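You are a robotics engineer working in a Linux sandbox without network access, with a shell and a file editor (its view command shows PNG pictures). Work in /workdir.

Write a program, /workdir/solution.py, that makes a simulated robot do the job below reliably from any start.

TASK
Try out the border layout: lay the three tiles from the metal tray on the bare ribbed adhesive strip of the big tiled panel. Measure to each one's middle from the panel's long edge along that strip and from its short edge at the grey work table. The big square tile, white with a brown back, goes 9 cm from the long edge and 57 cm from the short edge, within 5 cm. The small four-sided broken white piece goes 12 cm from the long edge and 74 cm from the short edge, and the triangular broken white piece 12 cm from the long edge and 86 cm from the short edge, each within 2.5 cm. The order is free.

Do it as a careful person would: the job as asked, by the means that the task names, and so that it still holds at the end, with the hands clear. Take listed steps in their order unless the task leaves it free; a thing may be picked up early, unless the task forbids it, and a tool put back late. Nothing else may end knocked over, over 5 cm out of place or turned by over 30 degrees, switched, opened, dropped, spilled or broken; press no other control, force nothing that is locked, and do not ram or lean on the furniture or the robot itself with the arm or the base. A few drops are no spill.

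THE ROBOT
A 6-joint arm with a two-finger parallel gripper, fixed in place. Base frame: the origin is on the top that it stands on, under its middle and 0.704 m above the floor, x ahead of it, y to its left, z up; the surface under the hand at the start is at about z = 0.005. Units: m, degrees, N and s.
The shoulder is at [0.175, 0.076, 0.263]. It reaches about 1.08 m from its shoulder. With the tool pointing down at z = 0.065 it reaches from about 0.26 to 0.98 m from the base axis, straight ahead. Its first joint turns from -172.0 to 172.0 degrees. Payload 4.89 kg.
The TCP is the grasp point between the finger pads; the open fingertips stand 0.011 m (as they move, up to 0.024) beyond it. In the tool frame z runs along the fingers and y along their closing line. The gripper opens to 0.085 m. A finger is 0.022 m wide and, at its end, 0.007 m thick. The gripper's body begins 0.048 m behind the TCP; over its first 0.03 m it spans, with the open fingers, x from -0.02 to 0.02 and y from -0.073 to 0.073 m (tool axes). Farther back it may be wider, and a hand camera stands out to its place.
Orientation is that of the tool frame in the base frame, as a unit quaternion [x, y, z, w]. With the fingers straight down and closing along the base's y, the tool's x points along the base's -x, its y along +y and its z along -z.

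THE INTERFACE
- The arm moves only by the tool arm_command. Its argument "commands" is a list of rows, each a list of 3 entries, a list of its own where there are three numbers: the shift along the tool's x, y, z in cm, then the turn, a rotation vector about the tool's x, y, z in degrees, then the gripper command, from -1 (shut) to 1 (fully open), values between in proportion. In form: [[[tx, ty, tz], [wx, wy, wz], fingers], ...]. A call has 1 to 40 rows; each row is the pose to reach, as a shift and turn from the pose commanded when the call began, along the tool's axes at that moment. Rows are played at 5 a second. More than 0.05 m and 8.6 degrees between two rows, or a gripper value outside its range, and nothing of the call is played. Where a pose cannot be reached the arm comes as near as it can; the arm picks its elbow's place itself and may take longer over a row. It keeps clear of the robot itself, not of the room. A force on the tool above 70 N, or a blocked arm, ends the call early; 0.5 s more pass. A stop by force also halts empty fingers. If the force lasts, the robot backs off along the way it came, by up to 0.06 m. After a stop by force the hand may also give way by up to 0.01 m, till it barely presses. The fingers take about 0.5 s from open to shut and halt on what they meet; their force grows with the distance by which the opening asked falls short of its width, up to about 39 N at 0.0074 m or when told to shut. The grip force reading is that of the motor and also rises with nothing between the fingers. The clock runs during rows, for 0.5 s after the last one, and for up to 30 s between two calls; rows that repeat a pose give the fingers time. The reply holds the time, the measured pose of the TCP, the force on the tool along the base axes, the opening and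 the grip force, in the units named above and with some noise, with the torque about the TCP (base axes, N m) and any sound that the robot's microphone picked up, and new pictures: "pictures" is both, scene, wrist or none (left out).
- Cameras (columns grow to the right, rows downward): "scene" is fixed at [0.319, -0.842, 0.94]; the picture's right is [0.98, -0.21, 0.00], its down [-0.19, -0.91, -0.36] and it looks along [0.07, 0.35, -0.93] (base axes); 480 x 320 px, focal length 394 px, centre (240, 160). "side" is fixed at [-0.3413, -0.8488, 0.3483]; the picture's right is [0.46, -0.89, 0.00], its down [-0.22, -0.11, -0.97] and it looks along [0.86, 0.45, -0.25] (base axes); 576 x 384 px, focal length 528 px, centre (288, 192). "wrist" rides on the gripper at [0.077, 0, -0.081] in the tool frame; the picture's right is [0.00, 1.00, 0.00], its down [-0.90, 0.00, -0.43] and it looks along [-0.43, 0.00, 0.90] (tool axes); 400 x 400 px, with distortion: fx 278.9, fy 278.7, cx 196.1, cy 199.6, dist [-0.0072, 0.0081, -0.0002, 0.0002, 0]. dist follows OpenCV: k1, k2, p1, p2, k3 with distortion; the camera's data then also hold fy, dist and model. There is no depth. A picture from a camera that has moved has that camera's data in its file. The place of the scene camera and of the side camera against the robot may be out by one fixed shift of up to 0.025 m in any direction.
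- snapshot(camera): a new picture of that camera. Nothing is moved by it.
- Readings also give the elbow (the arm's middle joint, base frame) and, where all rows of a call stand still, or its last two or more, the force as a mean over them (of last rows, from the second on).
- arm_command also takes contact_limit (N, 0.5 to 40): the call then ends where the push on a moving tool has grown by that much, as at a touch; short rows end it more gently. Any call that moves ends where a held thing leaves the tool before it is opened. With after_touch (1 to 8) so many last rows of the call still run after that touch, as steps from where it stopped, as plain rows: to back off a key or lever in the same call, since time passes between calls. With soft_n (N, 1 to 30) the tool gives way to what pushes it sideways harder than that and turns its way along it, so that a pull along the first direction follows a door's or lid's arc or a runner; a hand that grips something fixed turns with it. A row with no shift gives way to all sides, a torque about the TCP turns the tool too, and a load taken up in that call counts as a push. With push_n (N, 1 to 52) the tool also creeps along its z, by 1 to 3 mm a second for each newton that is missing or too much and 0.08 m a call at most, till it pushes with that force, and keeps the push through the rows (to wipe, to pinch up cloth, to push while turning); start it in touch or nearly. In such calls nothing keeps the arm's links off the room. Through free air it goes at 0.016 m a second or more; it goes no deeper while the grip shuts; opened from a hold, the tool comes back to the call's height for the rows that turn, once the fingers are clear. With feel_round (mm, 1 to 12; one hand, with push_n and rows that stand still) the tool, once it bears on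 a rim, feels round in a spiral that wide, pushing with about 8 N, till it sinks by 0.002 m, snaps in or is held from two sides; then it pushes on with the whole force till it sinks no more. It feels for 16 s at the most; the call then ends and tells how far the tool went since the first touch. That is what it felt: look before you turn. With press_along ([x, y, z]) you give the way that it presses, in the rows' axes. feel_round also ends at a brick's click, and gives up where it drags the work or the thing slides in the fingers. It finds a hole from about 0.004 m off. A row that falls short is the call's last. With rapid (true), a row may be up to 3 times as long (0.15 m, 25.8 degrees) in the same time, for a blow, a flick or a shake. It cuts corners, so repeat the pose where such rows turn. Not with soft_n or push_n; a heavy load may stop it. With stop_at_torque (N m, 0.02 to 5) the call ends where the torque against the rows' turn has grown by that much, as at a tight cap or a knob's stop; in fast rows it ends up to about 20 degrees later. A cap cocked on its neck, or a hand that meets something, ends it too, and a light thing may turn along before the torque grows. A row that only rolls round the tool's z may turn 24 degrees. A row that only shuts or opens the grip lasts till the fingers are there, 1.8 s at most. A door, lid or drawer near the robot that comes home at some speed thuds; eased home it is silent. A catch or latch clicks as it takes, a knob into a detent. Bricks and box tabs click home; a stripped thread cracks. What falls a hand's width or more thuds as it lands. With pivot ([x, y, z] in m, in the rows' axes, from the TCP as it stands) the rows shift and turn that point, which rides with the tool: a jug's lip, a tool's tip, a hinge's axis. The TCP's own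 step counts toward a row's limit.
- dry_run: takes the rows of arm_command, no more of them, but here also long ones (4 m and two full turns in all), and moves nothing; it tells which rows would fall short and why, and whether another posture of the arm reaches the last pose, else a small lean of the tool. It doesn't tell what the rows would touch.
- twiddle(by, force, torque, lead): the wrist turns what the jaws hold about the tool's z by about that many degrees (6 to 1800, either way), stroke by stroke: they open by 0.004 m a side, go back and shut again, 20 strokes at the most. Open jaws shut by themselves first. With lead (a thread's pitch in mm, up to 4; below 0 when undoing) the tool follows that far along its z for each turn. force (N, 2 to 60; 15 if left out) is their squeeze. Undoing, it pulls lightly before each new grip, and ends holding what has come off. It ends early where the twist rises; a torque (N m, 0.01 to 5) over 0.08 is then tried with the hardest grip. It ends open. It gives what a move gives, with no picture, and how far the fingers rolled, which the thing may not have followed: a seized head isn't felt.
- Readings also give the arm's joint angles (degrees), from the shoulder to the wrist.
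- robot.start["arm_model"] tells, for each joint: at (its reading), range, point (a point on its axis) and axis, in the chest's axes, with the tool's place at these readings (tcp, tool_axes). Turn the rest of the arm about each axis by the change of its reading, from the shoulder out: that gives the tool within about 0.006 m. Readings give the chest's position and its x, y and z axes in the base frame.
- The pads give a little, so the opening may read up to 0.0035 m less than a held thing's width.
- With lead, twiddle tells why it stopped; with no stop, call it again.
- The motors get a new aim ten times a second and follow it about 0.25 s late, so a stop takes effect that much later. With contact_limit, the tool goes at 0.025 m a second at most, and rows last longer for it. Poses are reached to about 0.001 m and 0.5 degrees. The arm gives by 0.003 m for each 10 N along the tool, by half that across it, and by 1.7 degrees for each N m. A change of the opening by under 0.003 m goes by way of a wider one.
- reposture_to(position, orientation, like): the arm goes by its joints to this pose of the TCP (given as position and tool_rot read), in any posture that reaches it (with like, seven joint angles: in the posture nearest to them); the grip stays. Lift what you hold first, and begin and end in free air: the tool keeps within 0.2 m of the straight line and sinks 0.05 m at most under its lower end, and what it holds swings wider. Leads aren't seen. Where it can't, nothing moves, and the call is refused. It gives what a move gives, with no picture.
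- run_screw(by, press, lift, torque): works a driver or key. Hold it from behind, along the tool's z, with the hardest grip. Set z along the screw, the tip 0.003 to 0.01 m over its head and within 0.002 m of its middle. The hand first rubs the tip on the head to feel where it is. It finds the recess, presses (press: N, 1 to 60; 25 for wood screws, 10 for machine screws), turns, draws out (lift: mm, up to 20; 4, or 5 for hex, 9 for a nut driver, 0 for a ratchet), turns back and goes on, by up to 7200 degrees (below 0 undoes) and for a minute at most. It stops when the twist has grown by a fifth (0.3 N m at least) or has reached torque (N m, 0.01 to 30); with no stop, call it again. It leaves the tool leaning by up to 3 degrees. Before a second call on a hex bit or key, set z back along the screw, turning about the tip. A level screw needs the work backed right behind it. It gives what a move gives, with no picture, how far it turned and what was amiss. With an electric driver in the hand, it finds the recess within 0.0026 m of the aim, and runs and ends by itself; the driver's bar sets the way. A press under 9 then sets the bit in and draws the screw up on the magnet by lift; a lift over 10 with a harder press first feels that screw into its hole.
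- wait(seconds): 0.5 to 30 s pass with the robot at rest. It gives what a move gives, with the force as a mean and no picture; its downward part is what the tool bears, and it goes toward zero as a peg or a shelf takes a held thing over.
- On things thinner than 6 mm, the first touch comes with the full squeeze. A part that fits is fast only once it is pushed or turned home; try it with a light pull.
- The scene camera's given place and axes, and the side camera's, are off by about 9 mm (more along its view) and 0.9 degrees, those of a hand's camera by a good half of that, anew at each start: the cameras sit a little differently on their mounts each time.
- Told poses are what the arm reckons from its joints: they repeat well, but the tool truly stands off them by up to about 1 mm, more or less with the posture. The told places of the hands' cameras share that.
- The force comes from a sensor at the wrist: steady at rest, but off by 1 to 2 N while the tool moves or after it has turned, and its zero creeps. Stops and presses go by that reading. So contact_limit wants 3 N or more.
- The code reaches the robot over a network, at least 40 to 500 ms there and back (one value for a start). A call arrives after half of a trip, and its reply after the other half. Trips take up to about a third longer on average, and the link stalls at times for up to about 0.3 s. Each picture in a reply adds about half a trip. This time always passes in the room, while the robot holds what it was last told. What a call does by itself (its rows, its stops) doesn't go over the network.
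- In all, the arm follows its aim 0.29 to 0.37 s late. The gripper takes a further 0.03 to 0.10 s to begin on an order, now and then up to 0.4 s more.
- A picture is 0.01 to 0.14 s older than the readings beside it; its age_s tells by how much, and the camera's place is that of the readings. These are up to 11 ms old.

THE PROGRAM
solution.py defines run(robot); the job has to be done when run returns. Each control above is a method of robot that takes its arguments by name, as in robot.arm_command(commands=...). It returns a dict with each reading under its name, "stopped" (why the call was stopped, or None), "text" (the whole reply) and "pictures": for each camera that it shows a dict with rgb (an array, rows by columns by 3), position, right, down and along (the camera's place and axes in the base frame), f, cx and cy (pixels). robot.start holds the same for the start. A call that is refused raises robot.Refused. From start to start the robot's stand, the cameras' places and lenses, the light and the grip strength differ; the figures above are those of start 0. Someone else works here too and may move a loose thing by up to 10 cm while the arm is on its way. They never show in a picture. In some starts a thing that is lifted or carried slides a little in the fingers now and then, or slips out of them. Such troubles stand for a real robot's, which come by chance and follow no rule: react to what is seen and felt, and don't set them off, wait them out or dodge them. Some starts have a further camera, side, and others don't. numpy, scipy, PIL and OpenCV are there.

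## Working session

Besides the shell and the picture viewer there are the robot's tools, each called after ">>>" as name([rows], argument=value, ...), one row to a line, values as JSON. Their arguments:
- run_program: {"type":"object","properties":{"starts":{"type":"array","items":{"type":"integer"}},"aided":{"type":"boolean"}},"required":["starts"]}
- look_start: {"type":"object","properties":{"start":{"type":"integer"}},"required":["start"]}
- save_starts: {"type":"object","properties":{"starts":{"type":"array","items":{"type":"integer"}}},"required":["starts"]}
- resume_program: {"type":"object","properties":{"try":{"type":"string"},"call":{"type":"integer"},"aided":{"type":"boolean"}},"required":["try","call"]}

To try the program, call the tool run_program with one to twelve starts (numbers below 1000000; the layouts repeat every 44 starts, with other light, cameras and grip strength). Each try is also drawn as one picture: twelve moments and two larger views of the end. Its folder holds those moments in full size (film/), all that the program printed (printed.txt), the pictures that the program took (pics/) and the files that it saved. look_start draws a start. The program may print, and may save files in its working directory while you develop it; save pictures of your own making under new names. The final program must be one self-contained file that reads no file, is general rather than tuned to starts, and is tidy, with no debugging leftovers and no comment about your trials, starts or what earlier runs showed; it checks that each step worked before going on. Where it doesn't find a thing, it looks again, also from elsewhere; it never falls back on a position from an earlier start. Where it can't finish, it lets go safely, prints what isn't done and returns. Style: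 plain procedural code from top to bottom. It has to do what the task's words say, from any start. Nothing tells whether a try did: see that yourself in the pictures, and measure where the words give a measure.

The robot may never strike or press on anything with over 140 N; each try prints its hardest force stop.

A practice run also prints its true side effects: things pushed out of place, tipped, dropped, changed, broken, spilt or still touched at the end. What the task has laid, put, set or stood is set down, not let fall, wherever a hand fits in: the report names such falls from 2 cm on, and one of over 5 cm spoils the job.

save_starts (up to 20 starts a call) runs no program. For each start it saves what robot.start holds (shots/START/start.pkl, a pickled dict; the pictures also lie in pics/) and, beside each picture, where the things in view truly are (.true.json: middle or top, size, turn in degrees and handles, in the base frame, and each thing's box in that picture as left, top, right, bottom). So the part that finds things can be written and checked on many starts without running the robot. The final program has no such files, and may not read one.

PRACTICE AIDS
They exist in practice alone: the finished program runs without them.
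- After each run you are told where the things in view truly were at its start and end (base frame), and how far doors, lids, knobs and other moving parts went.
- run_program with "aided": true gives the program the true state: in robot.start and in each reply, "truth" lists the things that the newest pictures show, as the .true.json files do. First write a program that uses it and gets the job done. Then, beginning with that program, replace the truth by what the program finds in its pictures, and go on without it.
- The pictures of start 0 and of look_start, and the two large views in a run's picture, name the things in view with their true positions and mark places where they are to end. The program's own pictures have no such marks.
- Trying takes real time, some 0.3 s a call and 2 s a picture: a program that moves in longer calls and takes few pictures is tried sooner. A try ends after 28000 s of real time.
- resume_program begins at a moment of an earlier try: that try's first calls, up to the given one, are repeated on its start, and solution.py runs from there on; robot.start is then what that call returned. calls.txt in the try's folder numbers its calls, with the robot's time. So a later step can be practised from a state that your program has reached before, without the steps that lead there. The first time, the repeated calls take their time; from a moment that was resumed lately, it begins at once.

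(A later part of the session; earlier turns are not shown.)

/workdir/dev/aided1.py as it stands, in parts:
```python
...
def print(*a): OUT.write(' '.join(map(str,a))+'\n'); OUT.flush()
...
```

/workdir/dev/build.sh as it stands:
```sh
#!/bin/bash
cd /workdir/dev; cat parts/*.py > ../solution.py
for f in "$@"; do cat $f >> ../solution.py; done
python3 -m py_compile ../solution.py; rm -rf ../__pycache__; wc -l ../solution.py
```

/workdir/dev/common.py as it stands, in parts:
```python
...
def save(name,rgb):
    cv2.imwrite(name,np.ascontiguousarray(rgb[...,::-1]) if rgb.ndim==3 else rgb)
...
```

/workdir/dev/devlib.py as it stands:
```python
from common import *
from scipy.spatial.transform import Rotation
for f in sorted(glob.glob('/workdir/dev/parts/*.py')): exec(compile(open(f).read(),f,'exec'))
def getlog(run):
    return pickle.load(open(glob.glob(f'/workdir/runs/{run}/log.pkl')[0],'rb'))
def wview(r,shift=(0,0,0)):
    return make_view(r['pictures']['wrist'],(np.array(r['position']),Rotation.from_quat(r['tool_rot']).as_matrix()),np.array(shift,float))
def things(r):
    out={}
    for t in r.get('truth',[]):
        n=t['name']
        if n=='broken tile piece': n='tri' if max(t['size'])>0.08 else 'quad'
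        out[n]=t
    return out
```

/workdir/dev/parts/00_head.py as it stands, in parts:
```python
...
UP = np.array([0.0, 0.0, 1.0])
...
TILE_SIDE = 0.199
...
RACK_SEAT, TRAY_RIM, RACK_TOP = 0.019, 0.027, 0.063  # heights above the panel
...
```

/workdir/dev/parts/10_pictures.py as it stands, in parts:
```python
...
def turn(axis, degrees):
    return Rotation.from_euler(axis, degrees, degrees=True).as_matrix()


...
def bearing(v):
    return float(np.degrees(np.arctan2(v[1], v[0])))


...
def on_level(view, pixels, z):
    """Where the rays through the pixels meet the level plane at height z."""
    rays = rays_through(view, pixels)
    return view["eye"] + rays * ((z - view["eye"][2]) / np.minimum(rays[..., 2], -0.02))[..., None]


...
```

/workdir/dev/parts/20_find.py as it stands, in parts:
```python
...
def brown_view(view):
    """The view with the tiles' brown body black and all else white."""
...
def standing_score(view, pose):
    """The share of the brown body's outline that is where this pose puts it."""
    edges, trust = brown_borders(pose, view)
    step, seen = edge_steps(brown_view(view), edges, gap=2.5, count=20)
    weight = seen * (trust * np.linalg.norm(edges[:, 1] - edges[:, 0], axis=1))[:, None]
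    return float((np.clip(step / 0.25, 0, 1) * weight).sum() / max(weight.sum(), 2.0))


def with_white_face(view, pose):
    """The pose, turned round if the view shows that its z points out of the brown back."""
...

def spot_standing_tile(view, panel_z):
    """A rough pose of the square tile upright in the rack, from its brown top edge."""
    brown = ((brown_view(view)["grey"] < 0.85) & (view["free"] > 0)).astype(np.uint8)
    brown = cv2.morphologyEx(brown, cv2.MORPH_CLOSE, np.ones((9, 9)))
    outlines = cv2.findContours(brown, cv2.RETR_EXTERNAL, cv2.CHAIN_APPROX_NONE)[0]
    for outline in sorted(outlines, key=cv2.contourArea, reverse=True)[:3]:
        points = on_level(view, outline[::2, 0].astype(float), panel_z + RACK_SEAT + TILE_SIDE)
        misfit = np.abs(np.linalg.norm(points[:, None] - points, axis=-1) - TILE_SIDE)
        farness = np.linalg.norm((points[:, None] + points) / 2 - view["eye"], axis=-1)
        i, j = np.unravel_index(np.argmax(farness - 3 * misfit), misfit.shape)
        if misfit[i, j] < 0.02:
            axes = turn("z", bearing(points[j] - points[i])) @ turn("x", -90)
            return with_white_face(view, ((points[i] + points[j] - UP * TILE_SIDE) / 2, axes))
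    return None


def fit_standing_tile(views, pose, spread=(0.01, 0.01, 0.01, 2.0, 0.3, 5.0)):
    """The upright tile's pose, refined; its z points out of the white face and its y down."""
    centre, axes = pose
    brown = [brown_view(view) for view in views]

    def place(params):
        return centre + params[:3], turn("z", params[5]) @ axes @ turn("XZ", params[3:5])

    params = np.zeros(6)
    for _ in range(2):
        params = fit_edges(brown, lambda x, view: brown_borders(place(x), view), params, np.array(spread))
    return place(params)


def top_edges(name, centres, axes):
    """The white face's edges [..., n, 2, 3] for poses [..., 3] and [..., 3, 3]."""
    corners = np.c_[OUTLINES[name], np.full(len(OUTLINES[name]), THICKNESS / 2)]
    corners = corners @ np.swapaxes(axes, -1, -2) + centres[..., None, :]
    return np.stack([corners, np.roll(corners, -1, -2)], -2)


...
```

```bash
cd /workdir; cat dev/parts/40_steps.py
```

```text
# ---------------------------------------------------------------- measuring the panel

def on_panel(job, across, along, height=0.0):
    """The point that far from the long edge, from the short edge and above the adhesive."""
    return job["corner"] + job["frame"] @ np.array([across, -along, height])


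def panel_measures(job, point):
    return (point - job["corner"]) @ job["frame"] * [1, -1, 1]


def beside_edge(point, inward, along, across, height):
    """A pose over the long edge, placed from that point of the edge which is nearest to the base."""
    way = np.cross(UP, inward)
    foot = point - way * (point @ way)
    return foot - way * along + inward * across + UP * height, turn("z", bearing(inward)) @ DOWN


def rough_long_edge(job):
    """The long edge as the scene camera sees it or, failing that, the hand camera on a sweep."""
    picture = job["robot"].snapshot(camera="scene")["pictures"]["scene"]
    border = long_edge_in(make_view(picture), ROUGH_PANEL_Z)
    for heading in (-70, -45, -95):
        if border is None:
            view = view_from(job, (turn("z", heading) @ [0.6, 0, job["clear"]], DOWN))
            border = long_edge_in(view, ROUGH_PANEL_Z)
    return border


def measure_long_edge(job, along):
    """Look at the long edge from both sides; the same pictures settle the hand camera's place."""
    job["shift"] = np.zeros(3)
    border, views = rough_long_edge(job), []
    for across in (-0.1, 0.095):
        if border is None:
            return None
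        views.append(view_from(job, beside_edge(*border, along, across, 0.25)))
        border = long_edge_in(views[-1], ROUGH_PANEL_Z)
    shift = camera_shift(views, job["reply"]["opening"])
    if shift is None:
        return None
    job["shift"] = shift
    views = [dict(view, eye=view["eye"] + view["tool"][1] @ shift) for view in views]
    borders = [long_edge_in(view, ROUGH_PANEL_Z) for view in views]
    if borders[0] is None or borders[1] is None or borders[0][1] @ borders[1][1] < 0.995:
        return None
    point, inward = fit_long_edge(views, borders)
    return (point, inward) if abs(point[2] - ROUGH_PANEL_Z) < 0.05 else None


def measure_panel(job):
    """Find the corner of the long and the short edge, and the panel's axes."""
    for along in (0.62, 0.68, 0.56):
        edge = measure_long_edge(job, along)
        if edge is None:
            continue
        for along, across in ((0.13, 0.2), (0.3, 0.18), (0.0, 0.25)):
            corner = short_edge_in(view_from(job, beside_edge(*edge, along, across, 0.25)), *edge)
            if corner is not None:
                job["corner"], job["frame"] = corner, turn("z", bearing(edge[1]))
                return True
    return False


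# ---------------------------------------------------------------- looking for the tiles

def look_for_standing_tile(job):
    """The upright tile's pose, from a view of its face and one along its edge."""
    heading = bearing(job["frame"][:, 0])
    for across, along in ((0.39, 0.72), (0.39, 0.72), (0.33, 0.58), (0.46, 0.6), (0.33, 0.84), (0.46, 0.8)):
        target = on_panel(job, across, along, RACK_SEAT + TILE_SIDE)
        face = view_from(job, looking_at(target, heading - 90, 40, 0.26))
        pose = spot_standing_tile(face, job["corner"][2])
        if pose is None:
            continue
        edgewise = wrap(bearing(pose[1][:, 0]) - heading, 180) + heading
        edge = view_from(job, looking_at(pose[0] + UP * 0.03, edgewise, 47, 0.25))
        pose = fit_standing_tile([face, edge], pose)
        if min(standing_score(face, pose), standing_score(edge, pose)) > 0.45:
            return pose
    return None


def look_for_lying(job, name, places):
    """A lying tile's pose and the views that show it, looking at each place from several sides."""
    heading = bearing(job["frame"][:, 0])
    distance = 0.33 if name == TILE else 0.25
    places = list(places)
    for _ in range(len(places) + 2):
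        if not places:
            break
        target = at_height(places.pop(0), job["corner"][2] + 0.015)
        views, pose, score = [], None, 0.0
        for choices in ((35, 15, -10, -35, -60), (-135, -115, -95), (-50, -75), (-190, -160)):
            stands = (looking_at(target, heading + side, 35, distance) for side in choices)
            stand = next((s for s in stands if reachable(job, route(job, s, 0.0))), None)
            if stand is None:
                continue
            views.append(view_from(job, stand))
            if len(views) >= 2:
                pose, score = find_lying(views, name, job["corner"][2])
                if score > SURE or score < 0.5:
                    break
        if score > SURE or (score > LIKELY and np.linalg.norm(pose[0] - target) < 0.05):
            return pose, views
        if score > 0.55 and np.linalg.norm(pose[0] - target) >= 0.05:
            places.insert(0, pose[0])
    return None, []


def search_places(job, name):
    """Where to look for a lying tile: where it was last, then over the tray and the strip."""
    grid = [on_panel(job, across, along) for across in (0.38, 0.14) for along in (0.4, 0.6, 0.8)]
    last = job["last"][name]
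    return [last] + sorted(grid, key=lambda place: np.linalg.norm(place - last))


def miss_of(job, name, pose):
    """How far a tile lies off its goal; a tile that isn't flat on the adhesive counts as far off."""
    across, along, height = panel_measures(job, pose[0])
    flat = pose[1][2, 2] > np.cos(np.radians(4)) and height < THICKNESS + 0.003
    return float(np.hypot(across - GOALS[name][0], along - GOALS[name][1])) if flat else np.inf


# ---------------------------------------------------------------- the square tile

def take_from_rack(job, pose):
    """Grip the middle of the upright tile's top edge and lift it. Gives the hand's skew in the tile's plane."""
    lift = UP * (RACK_TOP - RACK_SEAT + 0.017)

    def grip_pose(tile, skew, above):
        centre, axes = tile
        return centre - axes[:, 1] * (TCP_TO_FOOT - TILE_SIDE / 2) + above, axes @ HAND_ON_TILE @ turn("y", skew)

    side = np.sign(pose[1][:, 0] @ at_height(pose[0], 0))
    skew = next((side * s for s in (0, -5, -9, -12, -15, -18)
                 if reachable(job, route(job, grip_pose(pose, side * s, lift), 0.0))), None)
    if skew is None:
        return None
    view = view_from(job, grip_pose(pose, skew, UP * 0.05))
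    checked = fit_standing_tile([view], pose, (0.001, 0.001, 0.0001, 0.1, 0.01, 1.0))
    if standing_score(view, checked) < 0.45 or np.linalg.norm(checked[0] - pose[0]) > 0.008:
        return None
    job["opening"] = 0.05
    if not move(job, [grip_pose(checked, skew, 0.0)], step=0.005, contact_limit=6, settle=1):
        return None
    set_grip(job, 0.018)
    set_grip(job, 0.0)
    if not holds(job, THICKNESS):
        set_grip(job, 0.05)
        return None
    shift_by(job, lift, step=0.008)
    return skew if holds(job, THICKNESS) else None


def laying_pose(job, skew, along, height, slope):
    """The hand's pose with the tile's far edge at a height over the strip and the tile sloping up to the hand.

    With no slope the fingertips are just outside the panel's long edge, so they are free to open.
    """
    axes = job["frame"] @ turn("y", slope) @ turn("z", -90)
    spare = 0.005 + FINGER_WIDTH / 2 * abs(np.sin(np.radians(skew)))
    foot = on_panel(job, TCP_TO_FOOT - TIP_SHUT - spare, along, THICKNESS / 2 + height)
    return foot - axes[:, 1] * TCP_TO_FOOT, axes @ HAND_ON_TILE @ turn("y", skew)


def swing_level(job, skew):
    """Carry the hanging tile over the strip and swing it nearly level, where the elbow has room for that."""
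    position, rotation = hand_pose(job)
    across, along, height = panel_measures(job, position)
    if not move(job, [(on_panel(job, 0.16, along, height), rotation)], step=0.025) or not holds(job, THICKNESS):
        return False
    for along in GOALS[TILE][1] + np.arange(0.08, 0.33, 0.04):
        poses = [laying_pose(job, skew, along, 0.015 + 0.025 * slope / 90, slope) for slope in range(90, 9, -10)]
        poses = route(job, poses[0], 0.0) + poses[1:]
        if reachable(job, [(p + job["frame"][:, 1] * 0.02, r) for p, r in poses]) and reachable(job, poses):
            job["swing_along"] = along
            return (move(job, poses[:-8], swing=6) and move(job, poses[-8:], swing=5) and holds(job, THICKNESS))
    return False


def lower_tile(job, skew):
    """Set the far edge on the adhesive, then lower the near edge till the panel bears the tile."""
    along = GOALS[TILE][1]
    move(job, [laying_pose(job, skew, job["swing_along"], 0.015, 7), laying_pose(job, skew, along, 0.015, 7)],
         step=0.025, swing=3, settle=1)
    if not holds(job, THICKNESS) or abs(panel_measures(job, hand_pose(job)[0])[1] - along) > 0.03:
        return False
    move(job, [laying_pose(job, skew, along, -0.002, 7)], step=0.002, contact_limit=4)
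    move(job, [laying_pose(job, skew, along, 0.001, 1.5)], step=0.004, swing=1, settle=1)
    move(job, [laying_pose(job, skew, along, -0.003, 0.5)], step=0.001, swing=0.2, contact_limit=6)
    return holds(job, THICKNESS)


def leave_edge(job, skew):
    """Let go, draw the level hand off the tile's edge and stand it upright again."""
    set_grip(job, 0.02)
    shift_by(job, job["frame"][:, 0] * -0.05, step=0.008)
    position, rotation = hand_pose(job)
    across, along, _ = panel_measures(job, position)
    poses = [(on_panel(job, across, job["swing_along"], 0.03), rotation)]
    poses += [laying_pose(job, skew, job["swing_along"], 0.02, slope) for slope in range(10, 91, 10)]
    return move(job, poses)


def push_tile(job, pose, way, distance):
    """Slide the lying tile with both open fingertips, which also squares it to the way it goes."""
    centre, axes = pose
    askew = np.radians(abs(wrap(bearing(axes[:, 0]) - bearing(way), 90)))
    behind = TILE_SIDE / 2 / np.cos(askew) + 0.05 * np.tan(askew) + FINGER_WIDTH / 2 + 0.008
    rotation = turn("z", wrap(bearing(way) - MID_YAW, 180) + MID_YAW) @ DOWN
    begin = centre - way * behind
    underside = max(centre[2] + (way @ axes[:, 2]) / axes[2, 2] * TILE_SIDE / 2 - THICKNESS / 2, job["corner"][2])
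    job["opening"] = FULL_OPENING
    if not travel(job, (at_height(begin, underside + TIP_OPEN + 0.025), rotation)):
        return False
    if not move(job, [(at_height(begin, underside + TIP_OPEN - 0.003), rotation)], step=0.003, contact_limit=4):
        shift_by(job, UP * 0.0015)
    z = hand_pose(job)[0][2]
    if z > underside + TIP_OPEN + THICKNESS - 0.001:
        return False
    end = at_height(centre + way * (distance - TILE_SIDE / 2 - FINGER_WIDTH / 2 + 0.002), z)
    arrived = move(job, [(end, rotation)], step=0.003, contact_limit=22, settle=1)
    shift_by(job, way * -0.008, step=0.004, contact_limit=8)
    return arrived


def lay_square_tile(job):
    """Take the square tile from the rack and lay it at the long edge. False if it wasn't found upright."""
    for _ in range(4):
        pose = look_for_standing_tile(job)
        if pose is None:
            break
        job["last"] = dict.fromkeys(GOALS, pose[0] + pose[1][:, 2] * 0.13 - job["frame"][:, 0] * 0.03)
        job["last"][TILE] = pose[0]
        skew = take_from_rack(job, pose)
        if skew is None:
            continue
        job["clear"] = job["corner"][2] + RACK_TOP + 0.045
        laid = swing_level(job, skew) and lower_tile(job, skew)
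        position, rotation = hand_pose(job)
        job["last"][TILE] = position + rotation[:, 2] * (TCP_TO_FOOT - TILE_SIDE / 2)
        leave_edge(job, skew)
        return laid
    return False


def align_square_tile(job, pose):
    """Push the lying tile toward its goal."""
    across, along, _ = panel_measures(job, pose[0])
    inward, leftward = GOALS[TILE][0] - across, along - GOALS[TILE][1]
    axis, distance = (0, inward) if inward < -0.015 or abs(leftward) < 0.015 else (1, leftward)
    if push_tile(job, pose, job["frame"][:, axis] * np.sign(distance), abs(distance)):
        job["last"][TILE] = pose[0] + job["frame"][:, axis] * distance


# ---------------------------------------------------------------- the broken pieces

def grips_on(name):
    """Grips from a side to the side or corner opposite it: middle, heading of the closing line, width."""
    corners = np.c_[OUTLINES[name], np.zeros(len(OUTLINES[name]))]
    grips = []
    for a, b in zip(corners, np.roll(corners, -1, 0)):
        way = unit(b - a)
        inward = np.cross(UP, way)
        depth = (corners - a) @ inward
        opposite = corners[depth > depth.max() - 0.003]
        centre = corners.mean(0)
        if len(opposite) == 1:
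            centre = opposite[0] + way * np.clip((centre - opposite[0]) @ way, -0.003, 0.003)
        middle = centre + inward * (depth.max() / 2 - (centre - a) @ inward)
        if depth.max() < FULL_OPENING - 0.015 and all(abs(wrap(bearing(inward) - g[1], 180)) > 5 for g in grips):
            grips.append((middle, bearing(inward), float(depth.max())))
    return grips


def rack_at(views, points):
    """Whether something black and solid may stand at one of the points: it is so in every view that sees it."""
    black = seen = 0
    for view in views:
        pixels = project(view, points)
        solid = cv2.morphologyEx(view["grey"], cv2.MORPH_CLOSE, np.ones((7, 7)))
        seen = seen + in_sight(view, pixels).astype(int)
        black = black + (in_sight(view, pixels) & (sample(solid, pixels) < 0.3))
    return bool(np.any((black == seen) & (seen > 0)))


def grip_cost(views, centre, rotation, width):
    """How cluttered the places look where the fingers would come down."""
    grid = np.stack(np.meshgrid(np.linspace(-0.012, 0.012, 9), np.linspace(0.008, 0.02, 7), [0.0]), -1).reshape(-1, 3)
    spots = centre + np.vstack([(grid + [0, width / 2, 0]) * side for side in (-1, 1)]) @ rotation.T
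    relief = []
    for view in views:
        pixels = project(view, spots)
        change = sample(cv2.morphologyEx(view["grey"], cv2.MORPH_GRADIENT, np.ones((3, 3))), pixels)
        relief.extend(change[in_sight(view, pixels)] > 0.12)
    knuckles = centre + (spots - centre) * 1.3 + UP * 0.035
    return float(np.mean(relief or [0.5])) + rack_at(views, np.vstack([spots + UP * 0.015, knuckles]))


def plan_grip(job, name, pose, views):
    """The best grip that has failed least: its number, middle, the hand's orientation and the width."""
    centre, axes = pose
    plans = []
    for number, (middle, heading, width) in enumerate(grips_on(name)):
        rotation = min((axes @ turn("z", heading + side) @ DOWN for side in (-90, 90)),
                       key=lambda r: abs(hand_yaw(r) - MID_YAW - 20))
        middle = centre + axes @ middle
        cost = grip_cost(views, middle, rotation, width) + 0.6 * job["failed"].count((name, number)) + width
        plans.append((cost, number, middle, rotation, width))
    return min(plans, key=lambda plan: plan[0])[1:]


def grip_piece(job, name, pose, views):
    """Grip a lying piece by its sides. Gives its width and its middle and axes in the tool frame."""
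    number, middle, rotation, width = plan_grip(job, name, pose, views)
    normal = pose[1][:, 2]
    view = view_from(job, (middle + normal * 0.085 + rotation[:, 0] * 0.02, rotation))
    checked = fit_lying([view], name, pose, lift=0.0001)
    if lying_score([view], name, *checked) < 0.45 or np.linalg.norm(checked[0] - pose[0]) > 0.006:
        return None
    checked = fit_lying(views + [view], name, pose, tilt=0.01 if normal[2] > 0.9999 else 2.0)
    middle = middle + checked[0] - pose[0]
    job["failed"].append((name, number))
    job["opening"] = opening = width + 0.016
    floor = middle + normal * (tip_length(opening) - THICKNESS / 2)
    if not move(job, [(floor + normal * 0.055, rotation)], step=0.02):
        return None
    if not move(job, [(floor + normal * 0.012, rotation)], step=0.005, contact_limit=5):
        return None
    move(job, [(floor - normal * 0.003, rotation)], step=0.0012, contact_limit=4)
    above = (hand_pose(job)[0] - floor) @ normal
    if above > 0.0055:
        return None
    shift_by(job, normal * max(tip_length(width) - tip_length(opening) + 0.0008 - max(above - 0.002, 0), 0.0005))
    set_grip(job, 0.0)
    if not holds(job, width):
        set_grip(job, opening)
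        return None
    job["failed"].pop()
    position, rotation = hand_pose(job)
    underside = min(tip_length(width) + 0.001, tip_length(width) + 0.003)
    offset = (checked[0] - middle) @ rotation + UP * (underside - THICKNESS / 2)
    return width, offset


def carry_poses(job, name, offset, views):
    """The way from the grip to just over the piece's goal: up, across the tray's rim, then low along the strip."""
    position, rotation = hand_pose(job)
    across, along, height = panel_measures(job, position)
    hang = offset[2] + THICKNESS / 2
    goal_across, goal_along, _ = GOALS[name]
    lane = np.array([on_panel(job, x, along + y, TRAY_RIM + 0.018) for y in np.arange(-0.05, 0.051, 0.004)
                     for x in np.arange(STRIP_WIDTH, max(across, STRIP_WIDTH) + 0.04, 0.004)])
    over = RACK_TOP if rack_at(views, lane) else TRAY_RIM
    low = hang + THICKNESS + 0.016
    high = max(hang + over + 0.016, height + 0.02) if across > STRIP_WIDTH - 0.03 else low
    level = turn("z", hand_yaw(rotation)) @ DOWN
    start = [(on_panel(job, across, along, high), rotation), (on_panel(job, across, along, high), level),
             (on_panel(job, min(across, STRIP_WIDTH - 0.03), along, high), level)]
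    goal = on_panel(job, goal_across, goal_along, THICKNESS / 2)
    sideways = np.cross(unit(at_height(goal, 0)), UP)
    for lean in (0, 3, 6):
        for spin in (0, 35, -35, 70, -70):
            turned = Rotation.from_rotvec(sideways * lean, degrees=True).as_matrix() @ turn("z", spin) @ level
            end = goal - turned @ offset
            poses = start + [(end + UP * (low - hang), turned), (end, turned)]
            if reachable(job, poses):
                return poses
    return None


def lay_piece(job, name, pose, views):
    """Carry a broken piece to its goal and set it down by touch."""
    grip = grip_piece(job, name, pose, views)
    if grip is None:
        return
    width, offset = grip
    poses = carry_poses(job, name, offset, views)
    if poses is not None:
        for leg, step in ((poses[:2], 0.01), (poses[2:3], 0.018), (poses[3:4], 0.018)):
            begin = hand_pose(job)[0]
            if not move(job, leg, step=step, swing=5) or not holds(job, width):
                break
        position, rotation = hand_pose(job)
        job["last"][name] = position + rotation @ offset
        if job["reply"]["opening"] < 0.004:
            job["last"][name] += unit(begin - position) * min(0.05, np.linalg.norm(begin - position))
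            return
        rest = at_height(position, poses[-1][0][2])
        move(job, [(rest - UP * 0.006, rotation)], step=0.0013, contact_limit=4)
        if hand_pose(job)[0][2] > rest[2] + 0.003:
            move(job, [(rest - UP * 0.003, rotation)], step=0.0008, contact_limit=5)
    set_grip(job, width + 0.014)
```

```bash
cd /workdir; wc -l runs/008_start0/dbg.txt; head -60 runs/008_start0/dbg.txt | cut -c1-220
```

```text
263 runs/008_start0/dbg.txt
view_from<measure_long_edge 4.4 [0.0931, -0.6208, 0.2547] F [0.5, -0.1, -0.2] open 0.0853 0.0 [-100, 21, 0, 94, 114, 90, -99]   pic0
view_from<measure_long_edge 7.2 [0.2688, -0.6223, 0.2543] F [0.1, -0.2, -0.3] open 0.0853 0.0 [-83, 25, 0, 88, 113, 90, -83]   pic1
  > camera_shift [0.0009 0.0058 0.0031] 0.1s
  > fit_long_edge ([ 0.175  -0.6159  0.0007],[ 1.     -0.0085  0.    ]) 0.0s
view_from<measure_panel 12.2 [0.379, -0.1333, 0.2504] F [0.1, -0.6, 0.4] open 0.0853 0.0 [-45, -18, 0, 134, 116, 90, -45]   pic2
  > short_edge_in [0.1807 0.0574 0.0007] 0.0s
rise<view_from 13.4 [0.3791, -0.1333, 0.2551] F [-0.2, 0.1, -0.3] open 0.0853 0.1 [-45, -18, 0, 134, 116, 90, -45]   
view_from<look_for_standing_tile 17.9 [0.5643, -0.5997, 0.3702] F [3.3, 1.0, -3.8] open 0.0853 0.0 [-56, 32, 0, 67, 117, 102, 32]   pic3
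  > spot_standing_tile ([ 0.6919 -1.4218  0.1192],R[x-11.0 z90.0]) 0.0s
view_from<look_for_standing_tile 21.3 [0.5781, -0.8191, 0.347] F [1.8, 0.9, -3.5] open 0.0853 0.0 [-66, 69, 0, 5, 97, 90, 3]  [('out of reach, approached ', 'row 7 (row 7: joint 3 at its end (1 is at the shoulder); short
view_from<look_for_standing_tile 22.7 [0.5782, -0.8191, 0.3471] F [1.9, 0.8, -3.7] open 0.0853 0.0 [-66, 69, 0, 5, 97, 90, 3]   pic5
  > fit_standing_tile ([ 0.7302 -1.4241  0.1195],R[x-16.8 z90.3]) 0.3s
  > standing_score 0.1775 0.0s
  > standing_score 0.1594 0.0s
view_from<look_for_standing_tile 26.2 [0.5647, -0.6009, 0.3721] F [3.1, 0.0, -3.9] open 0.0853 0.0 [-56, 32, 0, 67, 116, 102, 32]   pic6
  > spot_standing_tile ([ 0.4412 -1.4494  0.1192],R[x13.9 z90.0]) 0.0s
view_from<look_for_standing_tile 30.0 [0.5041, -0.8648, 0.343] F [1.5, 0.9, -2.5] open 0.0853 0.2 [-72, 70, 0, 3, 95, 83, -12]  [('out of reach, approached ', 'row 9 (row 9: joint 3 at its end (1 is at the shoulder); sho
view_from<look_for_standing_tile 31.4 [0.5041, -0.8648, 0.3433] F [1.6, 0.9, -2.8] open 0.0853 0.1 [-72, 70, 0, 3, 95, 83, -12]   pic8
  > fit_standing_tile ([ 0.4706 -1.4496  0.1064],R[x9.9 z90.1]) 0.3s
  > standing_score 0.2185 0.0s
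  > standing_score 0.0000 0.0s
view_from<look_for_standing_tile 35.9 [0.5043, -0.46, 0.37] F [3.2, 0.4, -3.4] open 0.0853 0.1 [-53, 13, 0, 94, 124, 103, 35]   pic9
  > spot_standing_tile ([ 0.7222 -1.4014  0.1192],R[x-41.2 z90.0]) 0.0s
view_from<look_for_standing_tile 39.4 [0.5697, -0.8352, 0.3338] F [2.5, 1.0, -3.7] open 0.0853 0.0 [-66, 70, 0, 4, 99, 90, 3]  [('out of reach, approached ', 'row 12 (row 12: joint 3 at its end (1 is at the shoulder); sh
view_from<look_for_standing_tile 40.9 [0.5698, -0.8352, 0.3339] F [2.0, 0.8, -3.4] open 0.0853 0.0 [-66, 70, 0, 4, 99, 90, 3]   pic11
  > fit_standing_tile ([ 0.704  -1.4044  0.1108],R[x-42.1 z89.7]) 0.3s
  > standing_score 0.1488 0.0s
  > standing_score 0.1700 0.0s
view_from<look_for_standing_tile 45.1 [0.6366, -0.481, 0.3699] F [2.6, 0.7, -3.9] open 0.0853 0.0 [-45, 28, 0, 72, 116, 106, 43]   pic12
  > spot_standing_tile ([ 0.4754 -1.3798  0.1192],R[x30.2 z90.0]) 0.0s
view_from<look_for_standing_tile 48.4 [0.5702, -0.7498, 0.3444] F [2.3, 0.6, -2.1] open 0.0853 0.1 [-64, 66, 0, 4, 80, 91, -8]  [('out of reach, approached ', 'row 9 (row 9: joint 3 at its end (1 is at the shoulder); sho
view_from<look_for_standing_tile 49.9 [0.5703, -0.7495, 0.3441] F [2.0, 1.0, -2.5] open 0.0853 0.0 [-64, 66, 0, 4, 80, 91, -8]   pic14
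  > fit_standing_tile ([ 0.5038 -1.3798  0.1073],R[x6.3 z90.2]) 0.4s
  > standing_score 0.2374 0.0s
  > standing_score 0.0000 0.0s
view_from<look_for_standing_tile 53.1 [0.504, -0.7199, 0.3704] F [3.3, 1.0, -3.8] open 0.0853 0.0 [-65, 40, 0, 53, 113, 99, 24]   pic15
  > spot_standing_tile ([ 0.6797 -1.4783  0.1192],R[x-8.3 z90.0]) 0.0s
view_from<look_for_standing_tile 55.0 [0.5197, -0.8436, 0.3568] F [2.4, 1.2, -3.6] open 0.0853 0.0 [-69, 68, 0, 4, 95, 92, 8]  [('out of reach, approached ', 'row 4 (row 4: joint 3 at its end (1 is at the shoulder); shor
view_from<look_for_standing_tile 56.4 [0.5198, -0.8434, 0.3569] F [2.1, 1.2, -3.2] open 0.0853 0.1 [-69, 68, 0, 4, 95, 92, 8]   pic17
  > fit_standing_tile ([ 0.6822 -1.4812  0.118 ],R[x2.3 z90.1]) 0.3s
  > standing_score 0.1587 0.0s
  > standing_score 0.1575 0.0s
view_from<look_for_standing_tile 59.6 [0.6343, -0.6808, 0.3701] F [2.9, 0.8, -3.5] open 0.0853 0.1 [-55, 51, 0, 34, 103, 102, 33]   pic18
  > spot_standing_tile ([ 0.5171 -1.462   0.1192],R[x0.0 z90.0]) 0.0s
view_from<look_for_standing_tile 61.6 [0.6082, -0.7814, 0.3584] F [2.9, 0.9, -3.4] open 0.0853 0.0 [-62, 68, 0, 3, 93, 96, 16]  [('out of reach, approached ', 'row 4 (row 4: joint 3 at its end (1 is at the shoulder); sho
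view_from<look_for_standing_tile 63.0 [0.6082, -0.7814, 0.3585] F [2.8, 1.0, -3.4] open 0.0853 0.1 [-62, 68, 0, 3, 93, 96, 16]   pic20
  > fit_standing_tile ([ 0.5041 -1.4611  0.1165],R[x7.7 z90.7]) 0.4s
  > standing_score 0.1852 0.0s
  > standing_score 0.2094 0.0s
   dry reachable<look_for_lying every row is in reach
view_from<look_for_lying 68.9 [0.4803, -0.5976, 0.2311] F [-2.4, -0.4, 1.2] open 0.0853 0.1 [-71, 36, 0, 74, 106, 74, -106]   pic21
   dry reachable<look_for_lying every row is in reach
rise<view_from 70.5 [0.4802, -0.5974, 0.2547] F [-2.4, -0.7, 0.8] open 0.0853 0.1 [-71, 35, 0, 72, 103, 74, -106]   
view_from<look_for_lying 77.4 [0.6213, -0.4813, 0.2307] F [4.2, 1.1, -4.3] open 0.0853 0.1 [-46, 39, 0, 71, 110, 106, 89]   pic22
  > find_lying square tile (([ 0.8302 -0.51    0.0084],R[x-0.4 z0.0]),0.5517) 1.8s
   dry reachable<look_for_lying every row is in reach
rise<view_from 81.0 [0.6211, -0.4812, 0.255] F [4.4, 1.7, -5.2] open 0.0853 0.1 [-46, 38, 0, 69, 107, 106, 89]   
view_from<look_for_lying 85.3 [0.4967, -0.4742, 0.2309] F [1.6, 0.6, -2.0] open 0.0853 0.1 [-60, 20, 0, 106, 142, 88, -9]   pic23
  > find_lying square tile (([ 0.8318 -0.7053  0.0186],R[x3.2 z9.9]),0.5813) 3.6s
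   dry reachable<look_for_lying every row is in reach
```

```bash
cd /workdir/dev; cat common.py showlog.py; cat > t11.py <<'E'
from devlib import *
L=getlog('008_start0')
ims=[]
for i in (0,1,3):
    v=wview(L[i][1],(0.0009,0.0058,0.0031))
    ims.append(L[i][1]['pictures']['wrist']['rgb'])
ims.append(np.repeat((brown_view(v)['grey']*255).astype(np.uint8)[...,None],3,2))
save('log.png',np.hstack(ims))
E
python3 t11.py
```

```text
import pickle, json, glob, numpy as np, cv2, os
def load(s):
    return pickle.load(open(f'/workdir/shots/{s}/start.pkl','rb'))
def truth(s):
    out={}
    for f in glob.glob(f'/workdir/shots/{s}/pics/*.true.json'):
        for t in json.load(open(f))['things']:
            n=t['name']
            if n=='broken tile piece': n='tri' if t['size'][0]>0.08 else 'quad'
            if n=='white tile': continue
            out[n]=t
    return out
def save(name,rgb):
    cv2.imwrite(name,np.ascontiguousarray(rgb[...,::-1]) if rgb.ndim==3 else rgb)
def montage(ims,cols):
    h=max(i.shape[0] for i in ims); w=max(i.shape[1] for i in ims)
    rows=(len(ims)+cols-1)//cols
    M=np.zeros((rows*h,cols*w,3),np.uint8)
    for k,i in enumerate(ims):
        if i.ndim==2: i=np.dstack([i]*3)
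        M[k//cols*h:k//cols*h+i.shape[0],k%cols*w:k%cols*w+i.shape[1]]=i
    return M
from common import *
import sys
L=pickle.load(open(glob.glob(f'/workdir/runs/{sys.argv[1]}*/**/log.pkl',recursive=True)[0],'rb'))
ims=[]
for tag,r in L:
    for c,p in r['pictures'].items():
        if len(sys.argv)>2 and c not in sys.argv[2]: continue
        im=p['rgb'].copy(); cv2.putText(im,str(len(ims))+' '+tag,(5,15),0,.5,(255,0,0),1); ims.append(im)
save('log.png',montage(ims,4 if ims[0].shape[1]==400 else 3))
```

View /workdir/dev/log.png

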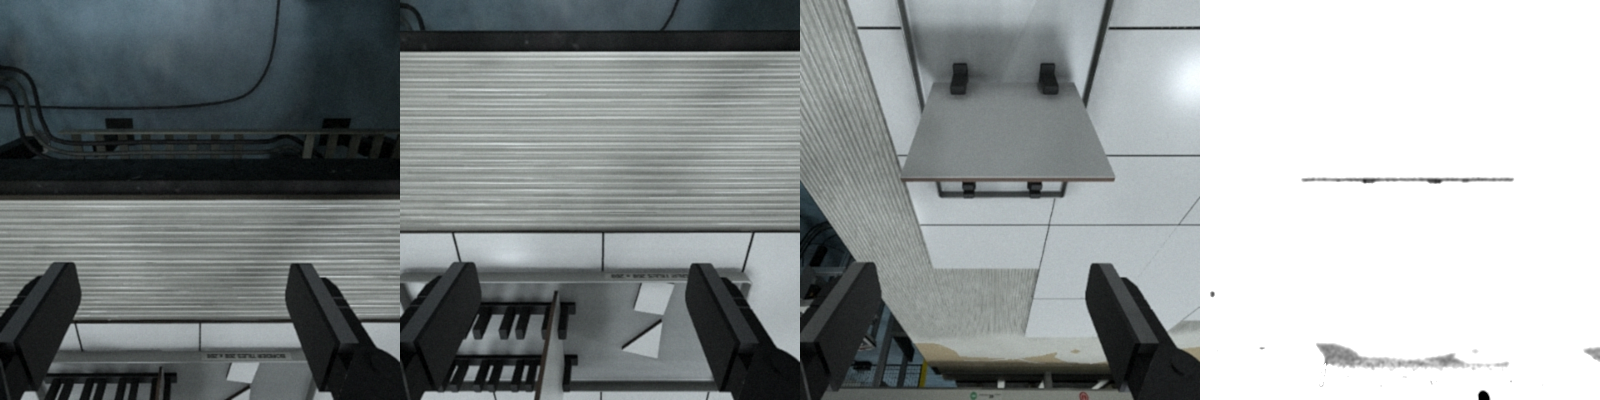

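```bash
cd /workdir/dev; python3 - <<'E'
s=open('parts/20_find.py').read()
a=s.index('def spot_standing_tile'); b=s.index('def fit_standing_tile'); c=s.index('def top_edges')
fit=s[b:c]
spot='''def spot_standing_tile(view, panel_z):
    """A rough pose of the square tile upright in the rack, from its brown top edge."""
    brown = ((brown_view(view)["grey"] < 0.85) & (view["free"] > 0)).astype(np.uint8)
    brown = cv2.morphologyEx(brown, cv2.MORPH_CLOSE, np.ones((9, 9)))
    outlines = cv2.findContours(brown, cv2.RETR_EXTERNAL, cv2.CHAIN_APPROX_NONE)[0]
    best, best_score = None, 0.3
    for outline in sorted(outlines, key=len, reverse=True)[:6]:
        points = on_level(view, outline[::2, 0].astype(float), panel_z + RACK_SEAT + TILE_SIDE)
        misfit = np.abs(np.linalg.norm(points[:, None] - points, axis=-1) - TILE_SIDE)
        farness = np.linalg.norm((points[:, None] + points) / 2 - view["eye"], axis=-1)
        i, j = np.unravel_index(np.argmax(farness - 3 * misfit), misfit.shape)
        if misfit[i, j] > 0.02 or farness[i, j] > 0.5:
            continue
        axes = turn("z", bearing(points[j] - points[i])) @ turn("x", -90)
        pose = with_white_face(view, ((points[i] + points[j] - UP * TILE_SIDE) / 2, axes))
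        pose = fit_standing_tile([view], pose, (0.01, 0.01, 0.002, 0.5, 0.1, 5.0))
        score = standing_score(view, pose)
        if score > best_score:
            best, best_score = pose, score
    return best


'''
open('parts/20_find.py','w').write(s[:a]+fit+spot+s[c:])
E
cat > t11.py <<'E'
from devlib import *
L=getlog('008_start0')
np.set_printoptions(suppress=True,precision=4)
for i in (3,6,9,12,15,18):
    v=wview(L[i][1],(0.0009,0.0058,0.0031))
    p=spot_standing_tile(v,0.0007)
    print(i,None if p is None else (p[0],p[1][:,2],standing_score(v,p)))
E
python3 t11.py; sed -n 150,263p ../runs/008_start0/dbg.txt | grep -v "^rise\|   dry" | cut -c1-170
```

```text
3 (array([ 0.5801, -0.6778,  0.1214]), array([0.0084, 1.    , 0.0038]), 0.9967079524752458)
6 (array([ 0.5792, -0.6777,  0.1216]), array([0.0135, 0.9999, 0.0042]), 0.9976542715204492)
9 None
12 None
15 None
18 (array([ 0.5874, -0.6783,  0.1168]), array([0.0107, 0.9999, 0.0027]), 0.9841740850642928)
view_from<look_for_lying 309.7 [0.2572, -0.4723, 0.2295] F [1.7, 0.9, -2.2] open 0.0853 0.0 [-87, 3, 0, 126, 143, 80, -36]   pic45
  > find_lying square tile (([ 0.5049 -0.3142  0.022 ],R[x-97.5 z19.1]),0.4985) 8.4s
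view_from<look_for_lying 324.1 [0.2414, -0.3969, 0.2305] F [-2.1, -0.2, 1.4] open 0.0853 0.0 [-91, 0, 0, 122, 112, 77, -127]   pic46
view_from<look_for_lying 332.6 [0.3822, -0.2787, 0.2295] F [4.7, 1.5, -4.2] open 0.0853 0.0 [-50, 0, 0, 126, 127, 106, 86]   pic47
  > find_lying square tile (([ 0.4911 -0.304   0.0085],R[x-89.7 z0.0]),0.5690) 3.2s
view_from<look_for_lying 341.8 [0.2582, -0.2725, 0.2307] F [1.5, 1.0, -1.7] open 0.0853 0.1 [-85, -29, 0, 149, 134, 80, -34]   pic48
  > find_lying square tile (([ 0.4841 -0.3024  0.041 ],R[x-178.0 z17.0]),0.5780) 7.0s
view_from<look_for_lying 356.6 [0.4081, -0.3608, 0.2301] F [5.0, 1.5, -4.3] open 0.0853 0.0 [-56, 14, 0, 106, 108, 102, 136]   pic49
  > find_lying square tile (([ 0.4842 -0.3027  0.0407],R[x-178.1 z16.9]),0.5753) 11.3s
  > bring_home square tile (False,0) 95.7s
view_from<look_for_lying 377.8 [0.5102, -0.5377, 0.1647] F [-0.3, 0.2, -0.2] open 0.0853 0.0 [-66, 32, 0, 96, 138, 76, -54]   pic50
view_from<look_for_lying 386.2 [0.5889, -0.5131, 0.1648] F [4.4, 1.8, -4.2] open 0.0853 0.0 [-49, 42, 0, 76, 119, 107, 86]   pic51
  > find_lying four-sided piece (([ 0.4953 -0.5324  0.02  ],R[x-0.5 z0.0]),0.8160) 1.8s
  > miss_of four-sided piece inf 0.0s
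  > grip_cost 0.0000 0.0s
  > grip_cost 0.0675 0.0s
  > plan_grip four-sided piece (0,[ 0.4953 -0.5321  0.02  ],R[x169.8 z180.0],0.0463) 0.0s
view_from<grip_piece 396.3 [0.4757, -0.5279, 0.1047] F [0.6, 0.4, 0.1] open 0.0853 0.1 [-63, 38, 0, 93, 130, 90, -53]   pic52
grip_piece<lay_piece 397.8 [0.4946, -0.5331, 0.0888] F [0.4, 0.4, 0.4] open 0.0619 0.0 [-62, 41, 0, 90, 131, 90, -52]   
grip_piece<lay_piece 400.5 [0.4957, -0.531, 0.0445] F [0.1, -0.1, 0.4] open 0.0619 0.0 [-62, 45, 0, 90, 135, 90, -52]   
grip_piece<lay_piece 403.8 [0.4955, -0.5333, 0.0346] F [0.4, 0.5, 0.4] open 0.0619 0.1 [-62, 46, 0, 90, 136, 90, -52] stopped in row 12: the force on the tool changed b  
grip_piece<lay_piece 404.9 [0.4953, -0.5334, 0.0381] F [-0.2, 0.2, -0.4] open 0.0619 0.0 [-62, 45, 0, 90, 136, 90, -52]   
set_grip<grip_piece 406.6 [0.4954, -0.5331, 0.0384] F [0.6, -0.2, -0.6] open 0.0461 38.8 [-62, 45, 0, 90, 136, 90, -52]   
  > grip_piece four-sided piece (0.0463,[-0.     -0.0003  0.0173]) 0.1s
lay_piece<bring_home 408.5 [0.4954, -0.5325, 0.0644] F [0.5, 0.0, -0.8] open 0.0461 39.0 [-62, 43, 0, 91, 134, 90, -52]   
lay_piece<bring_home 410.9 [0.3876, -0.5324, 0.0657] F [-0.2, 0.5, 0.1] open 0.0 28.8 [-71, 37, 0, 102, 139, 90, -61] stopped in row 8: the held thing left the tool; th  
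view_from<look_for_lying 417.5 [0.3992, -0.5592, 0.1642] F [-2.1, -0.5, 1.6] open 0.0853 0.0 [-76, 32, 0, 92, 118, 74, -112]   pic53
view_from<look_for_lying 427.0 [0.4704, -0.5005, 0.1648] F [4.0, 1.3, -4.6] open 0.0853 0.1 [-56, 31, 0, 96, 130, 106, 78]   pic54
  > find_lying four-sided piece (([ 0.3972 -0.5396  0.0161],R[x178.9 z0.0]),0.9086) 0.2s
  > miss_of four-sided piece inf 0.0s
  > grip_cost 0.3333 0.0s
  > grip_cost 0.4048 0.0s
  > plan_grip four-sided piece (0,[ 0.3972 -0.5399  0.0161],R[x169.2 z180.0],0.0463) 0.0s
view_from<grip_piece 435.6 [0.3781, -0.536, 0.1006] F [0.1, -0.2, -0.1] open 0.0853 0.1 [-72, 33, 0, 102, 135, 90, -61]   pic55
grip_piece<lay_piece 437.0 [0.397, -0.5402, 0.0848] F [0.0, 0.4, -0.1] open 0.0623 0.1 [-70, 36, 0, 100, 136, 90, -59]   
grip_piece<lay_piece 439.8 [0.3973, -0.5394, 0.0416] F [0.0, -0.1, 0.4] open 0.0623 0.1 [-70, 40, 0, 100, 140, 90, -59]   
grip_piece<lay_piece 443.1 [0.3973, -0.5402, 0.0302] F [-0.5, 0.2, 0.5] open 0.0623 0.1 [-70, 42, 0, 101, 142, 90, -59] stopped in row 13: the force on the tool changed b
grip_piece<lay_piece 444.2 [0.3971, -0.5402, 0.0344] F [-0.1, -0.1, -0.1] open 0.0623 0.0 [-70, 41, 0, 101, 142, 90, -59]   
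set_grip<grip_piece 445.9 [0.3971, -0.5403, 0.0343] F [0.3, -0.1, 0.0] open 0.0461 38.6 [-70, 41, 0, 101, 142, 90, -59]   
  > grip_piece four-sided piece (0.0463,[0.     0.0003 0.0173]) 0.1s
lay_piece<bring_home 448.1 [0.397, -0.5399, 0.0649] F [-0.1, 0.0, -1.0] open 0.0461 38.6 [-70, 38, 0, 100, 138, 90, -59]   
lay_piece<bring_home 449.6 [0.3608, -0.5397, 0.0646] F [0.8, -0.2, -0.5] open 0.0461 39.3 [-73, 36, 0, 104, 140, 90, -62]   
lay_piece<bring_home 452.3 [0.2938, -0.6847, 0.046] F [0.1, 0.2, -0.8] open 0.0461 38.5 [-82, 48, 0, 83, 132, 90, -71]   
lay_piece<bring_home 456.8 [0.2936, -0.6846, 0.0271] F [0.1, -0.3, 0.7] open 0.0461 39.3 [-82, 50, 0, 83, 133, 90, -71] stopped in row 18: the force on the tool changed b
lay_piece<bring_home 458.6 [0.2936, -0.6847, 0.0271] F [0.1, -0.2, 0.9] open 0.0461 38.6 [-82, 50, 0, 83, 133, 90, -71] stopped in row 6: the force on the tool changed by
set_grip<lay_piece 460.3 [0.2936, -0.6847, 0.0271] F [0.1, 0.2, 0.1] open 0.0612 0.0 [-82, 50, 0, 83, 134, 90, -71]   
view_from<look_for_lying 467.3 [0.2556, -0.7112, 0.1644] F [-2.7, -0.4, 1.7] open 0.0853 0.0 [-90, 44, 0, 70, 104, 76, -125]   pic56
view_from<look_for_lying 476.9 [0.3272, -0.6521, 0.1646] F [3.7, 1.1, -4.7] open 0.0853 0.0 [-74, 36, 0, 89, 133, 104, 61]   pic57
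  > find_lying four-sided piece (([ 0.2937 -0.6852  0.0084],R[x-1.5 z0.0]),1.0000) 0.2s
  > miss_of four-sided piece 0.0018 0.0s
  > bring_home four-sided piece (True,2) 2.5s
view_from<look_for_lying 486.6 [0.5171, -0.5727, 0.1649] F [-2.6, -0.7, 1.7] open 0.0853 0.0 [-67, 40, 0, 78, 115, 74, -102]   pic58
view_from<look_for_lying 496.2 [0.5886, -0.5133, 0.1648] F [3.5, 1.5, -4.4] open 0.0853 0.0 [-49, 42, 0, 76, 119, 107, 86]   pic59
  > find_lying triangular piece (([ 0.5873 -0.5455  0.0195],R[x-0.4 z0.0]),0.8133) 1.0s
  > miss_of triangular piece inf 0.0s
  > grip_cost 0.0040 0.0s
  > grip_cost 0.0000 0.0s
  > plan_grip triangular piece (1,[ 0.6071 -0.5456  0.0195],R[x179.6 z180.0],0.0600) 0.0s
view_from<grip_piece 505.8 [0.5871, -0.5449, 0.1042] F [-0.5, -0.5, 0.4] open 0.0853 0.1 [-56, 47, 0, 74, 121, 90, -55]   pic60
grip_piece<lay_piece 507.4 [0.6067, -0.5457, 0.0849] F [-0.5, -0.4, 0.3] open 0.076 0.0 [-55, 50, 0, 72, 122, 90, -55]   
grip_piece<lay_piece 510.1 [0.6073, -0.5456, 0.0414] F [0.0, 0.7, 0.3] open 0.076 0.1 [-55, 54, 0, 72, 125, 90, -55]   
grip_piece<lay_piece 513.7 [0.6083, -0.5459, 0.0303] F [0.7, 0.0, 0.0] open 0.076 0.2 [-55, 55, 0, 72, 127, 90, -54] stopped in row 13: the force on the tool changed b  
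grip_piece<lay_piece 514.8 [0.6078, -0.5459, 0.0343] F [0.1, -0.2, -1.3] open 0.076 0.0 [-55, 55, 0, 72, 127, 90, -54]   
set_grip<grip_piece 516.5 [0.6081, -0.5458, 0.0353] F [0.6, -0.5, -0.6] open 0.0601 39.1 [-55, 54, 0, 72, 126, 90, -54]   
  > grip_piece triangular piece (0.0600,[ 0.0198 -0.      0.0147]) 0.1s
lay_piece<bring_home 518.5 [0.6079, -0.5453, 0.0617] F [0.4, -0.1, -1.3] open 0.0601 38.2 [-55, 52, 0, 72, 124, 90, -54]   
lay_piece<bring_home 522.2 [0.3607, -0.5433, 0.0619] F [0.9, -0.4, -1.7] open 0.0601 38.2 [-74, 37, 0, 103, 140, 90, -73]   
lay_piece<bring_home 526.1 [0.3128, -0.8037, 0.0438] F [0.7, 0.0, -1.7] open 0.0601 38.6 [-82, 63, 0, 53, 116, 90, -81]   
lay_piece<bring_home 530.6 [0.3123, -0.804, 0.0249] F [-0.3, 0.0, 0.4] open 0.0601 38.6 [-82, 64, 0, 53, 117, 90, -81] stopped in row 18: the force on the tool changed b 
lay_piece<bring_home 532.8 [0.3131, -0.8043, 0.024] F [0.0, -0.4, 1.2] open 0.0601 38.2 [-82, 64, 0, 53, 117, 90, -81] stopped in row 7: the force on the tool changed by 
set_grip<lay_piece 534.5 [0.313, -0.8042, 0.0237] F [0.3, -0.4, -0.1] open 0.0742 0.1 [-82, 64, 0, 53, 118, 90, -81]   
view_from<look_for_lying 541.3 [0.2547, -0.8294, 0.1641] F [-1.7, -0.3, 0.8] open 0.085 0.0 [-90, 64, 0, 32, 86, 76, -126]   pic61
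view_from<look_for_lying 550.9 [0.3263, -0.7714, 0.165] F [4.5, 1.2, -4.6] open 0.085 0.1 [-76, 49, 0, 65, 122, 104, 58]   pic62
  > find_lying triangular piece (([ 0.2921 -0.8044  0.0088],R[x-1.1 z0.5]),0.8946) 3.1s
  > miss_of triangular piece 0.0016 0.0s
  > bring_home triangular piece (True,1) 4.3s
```

```bash
cd /workdir/dev; ./build.sh debug_tail.py
```

```text
1061 ../solution.py
```

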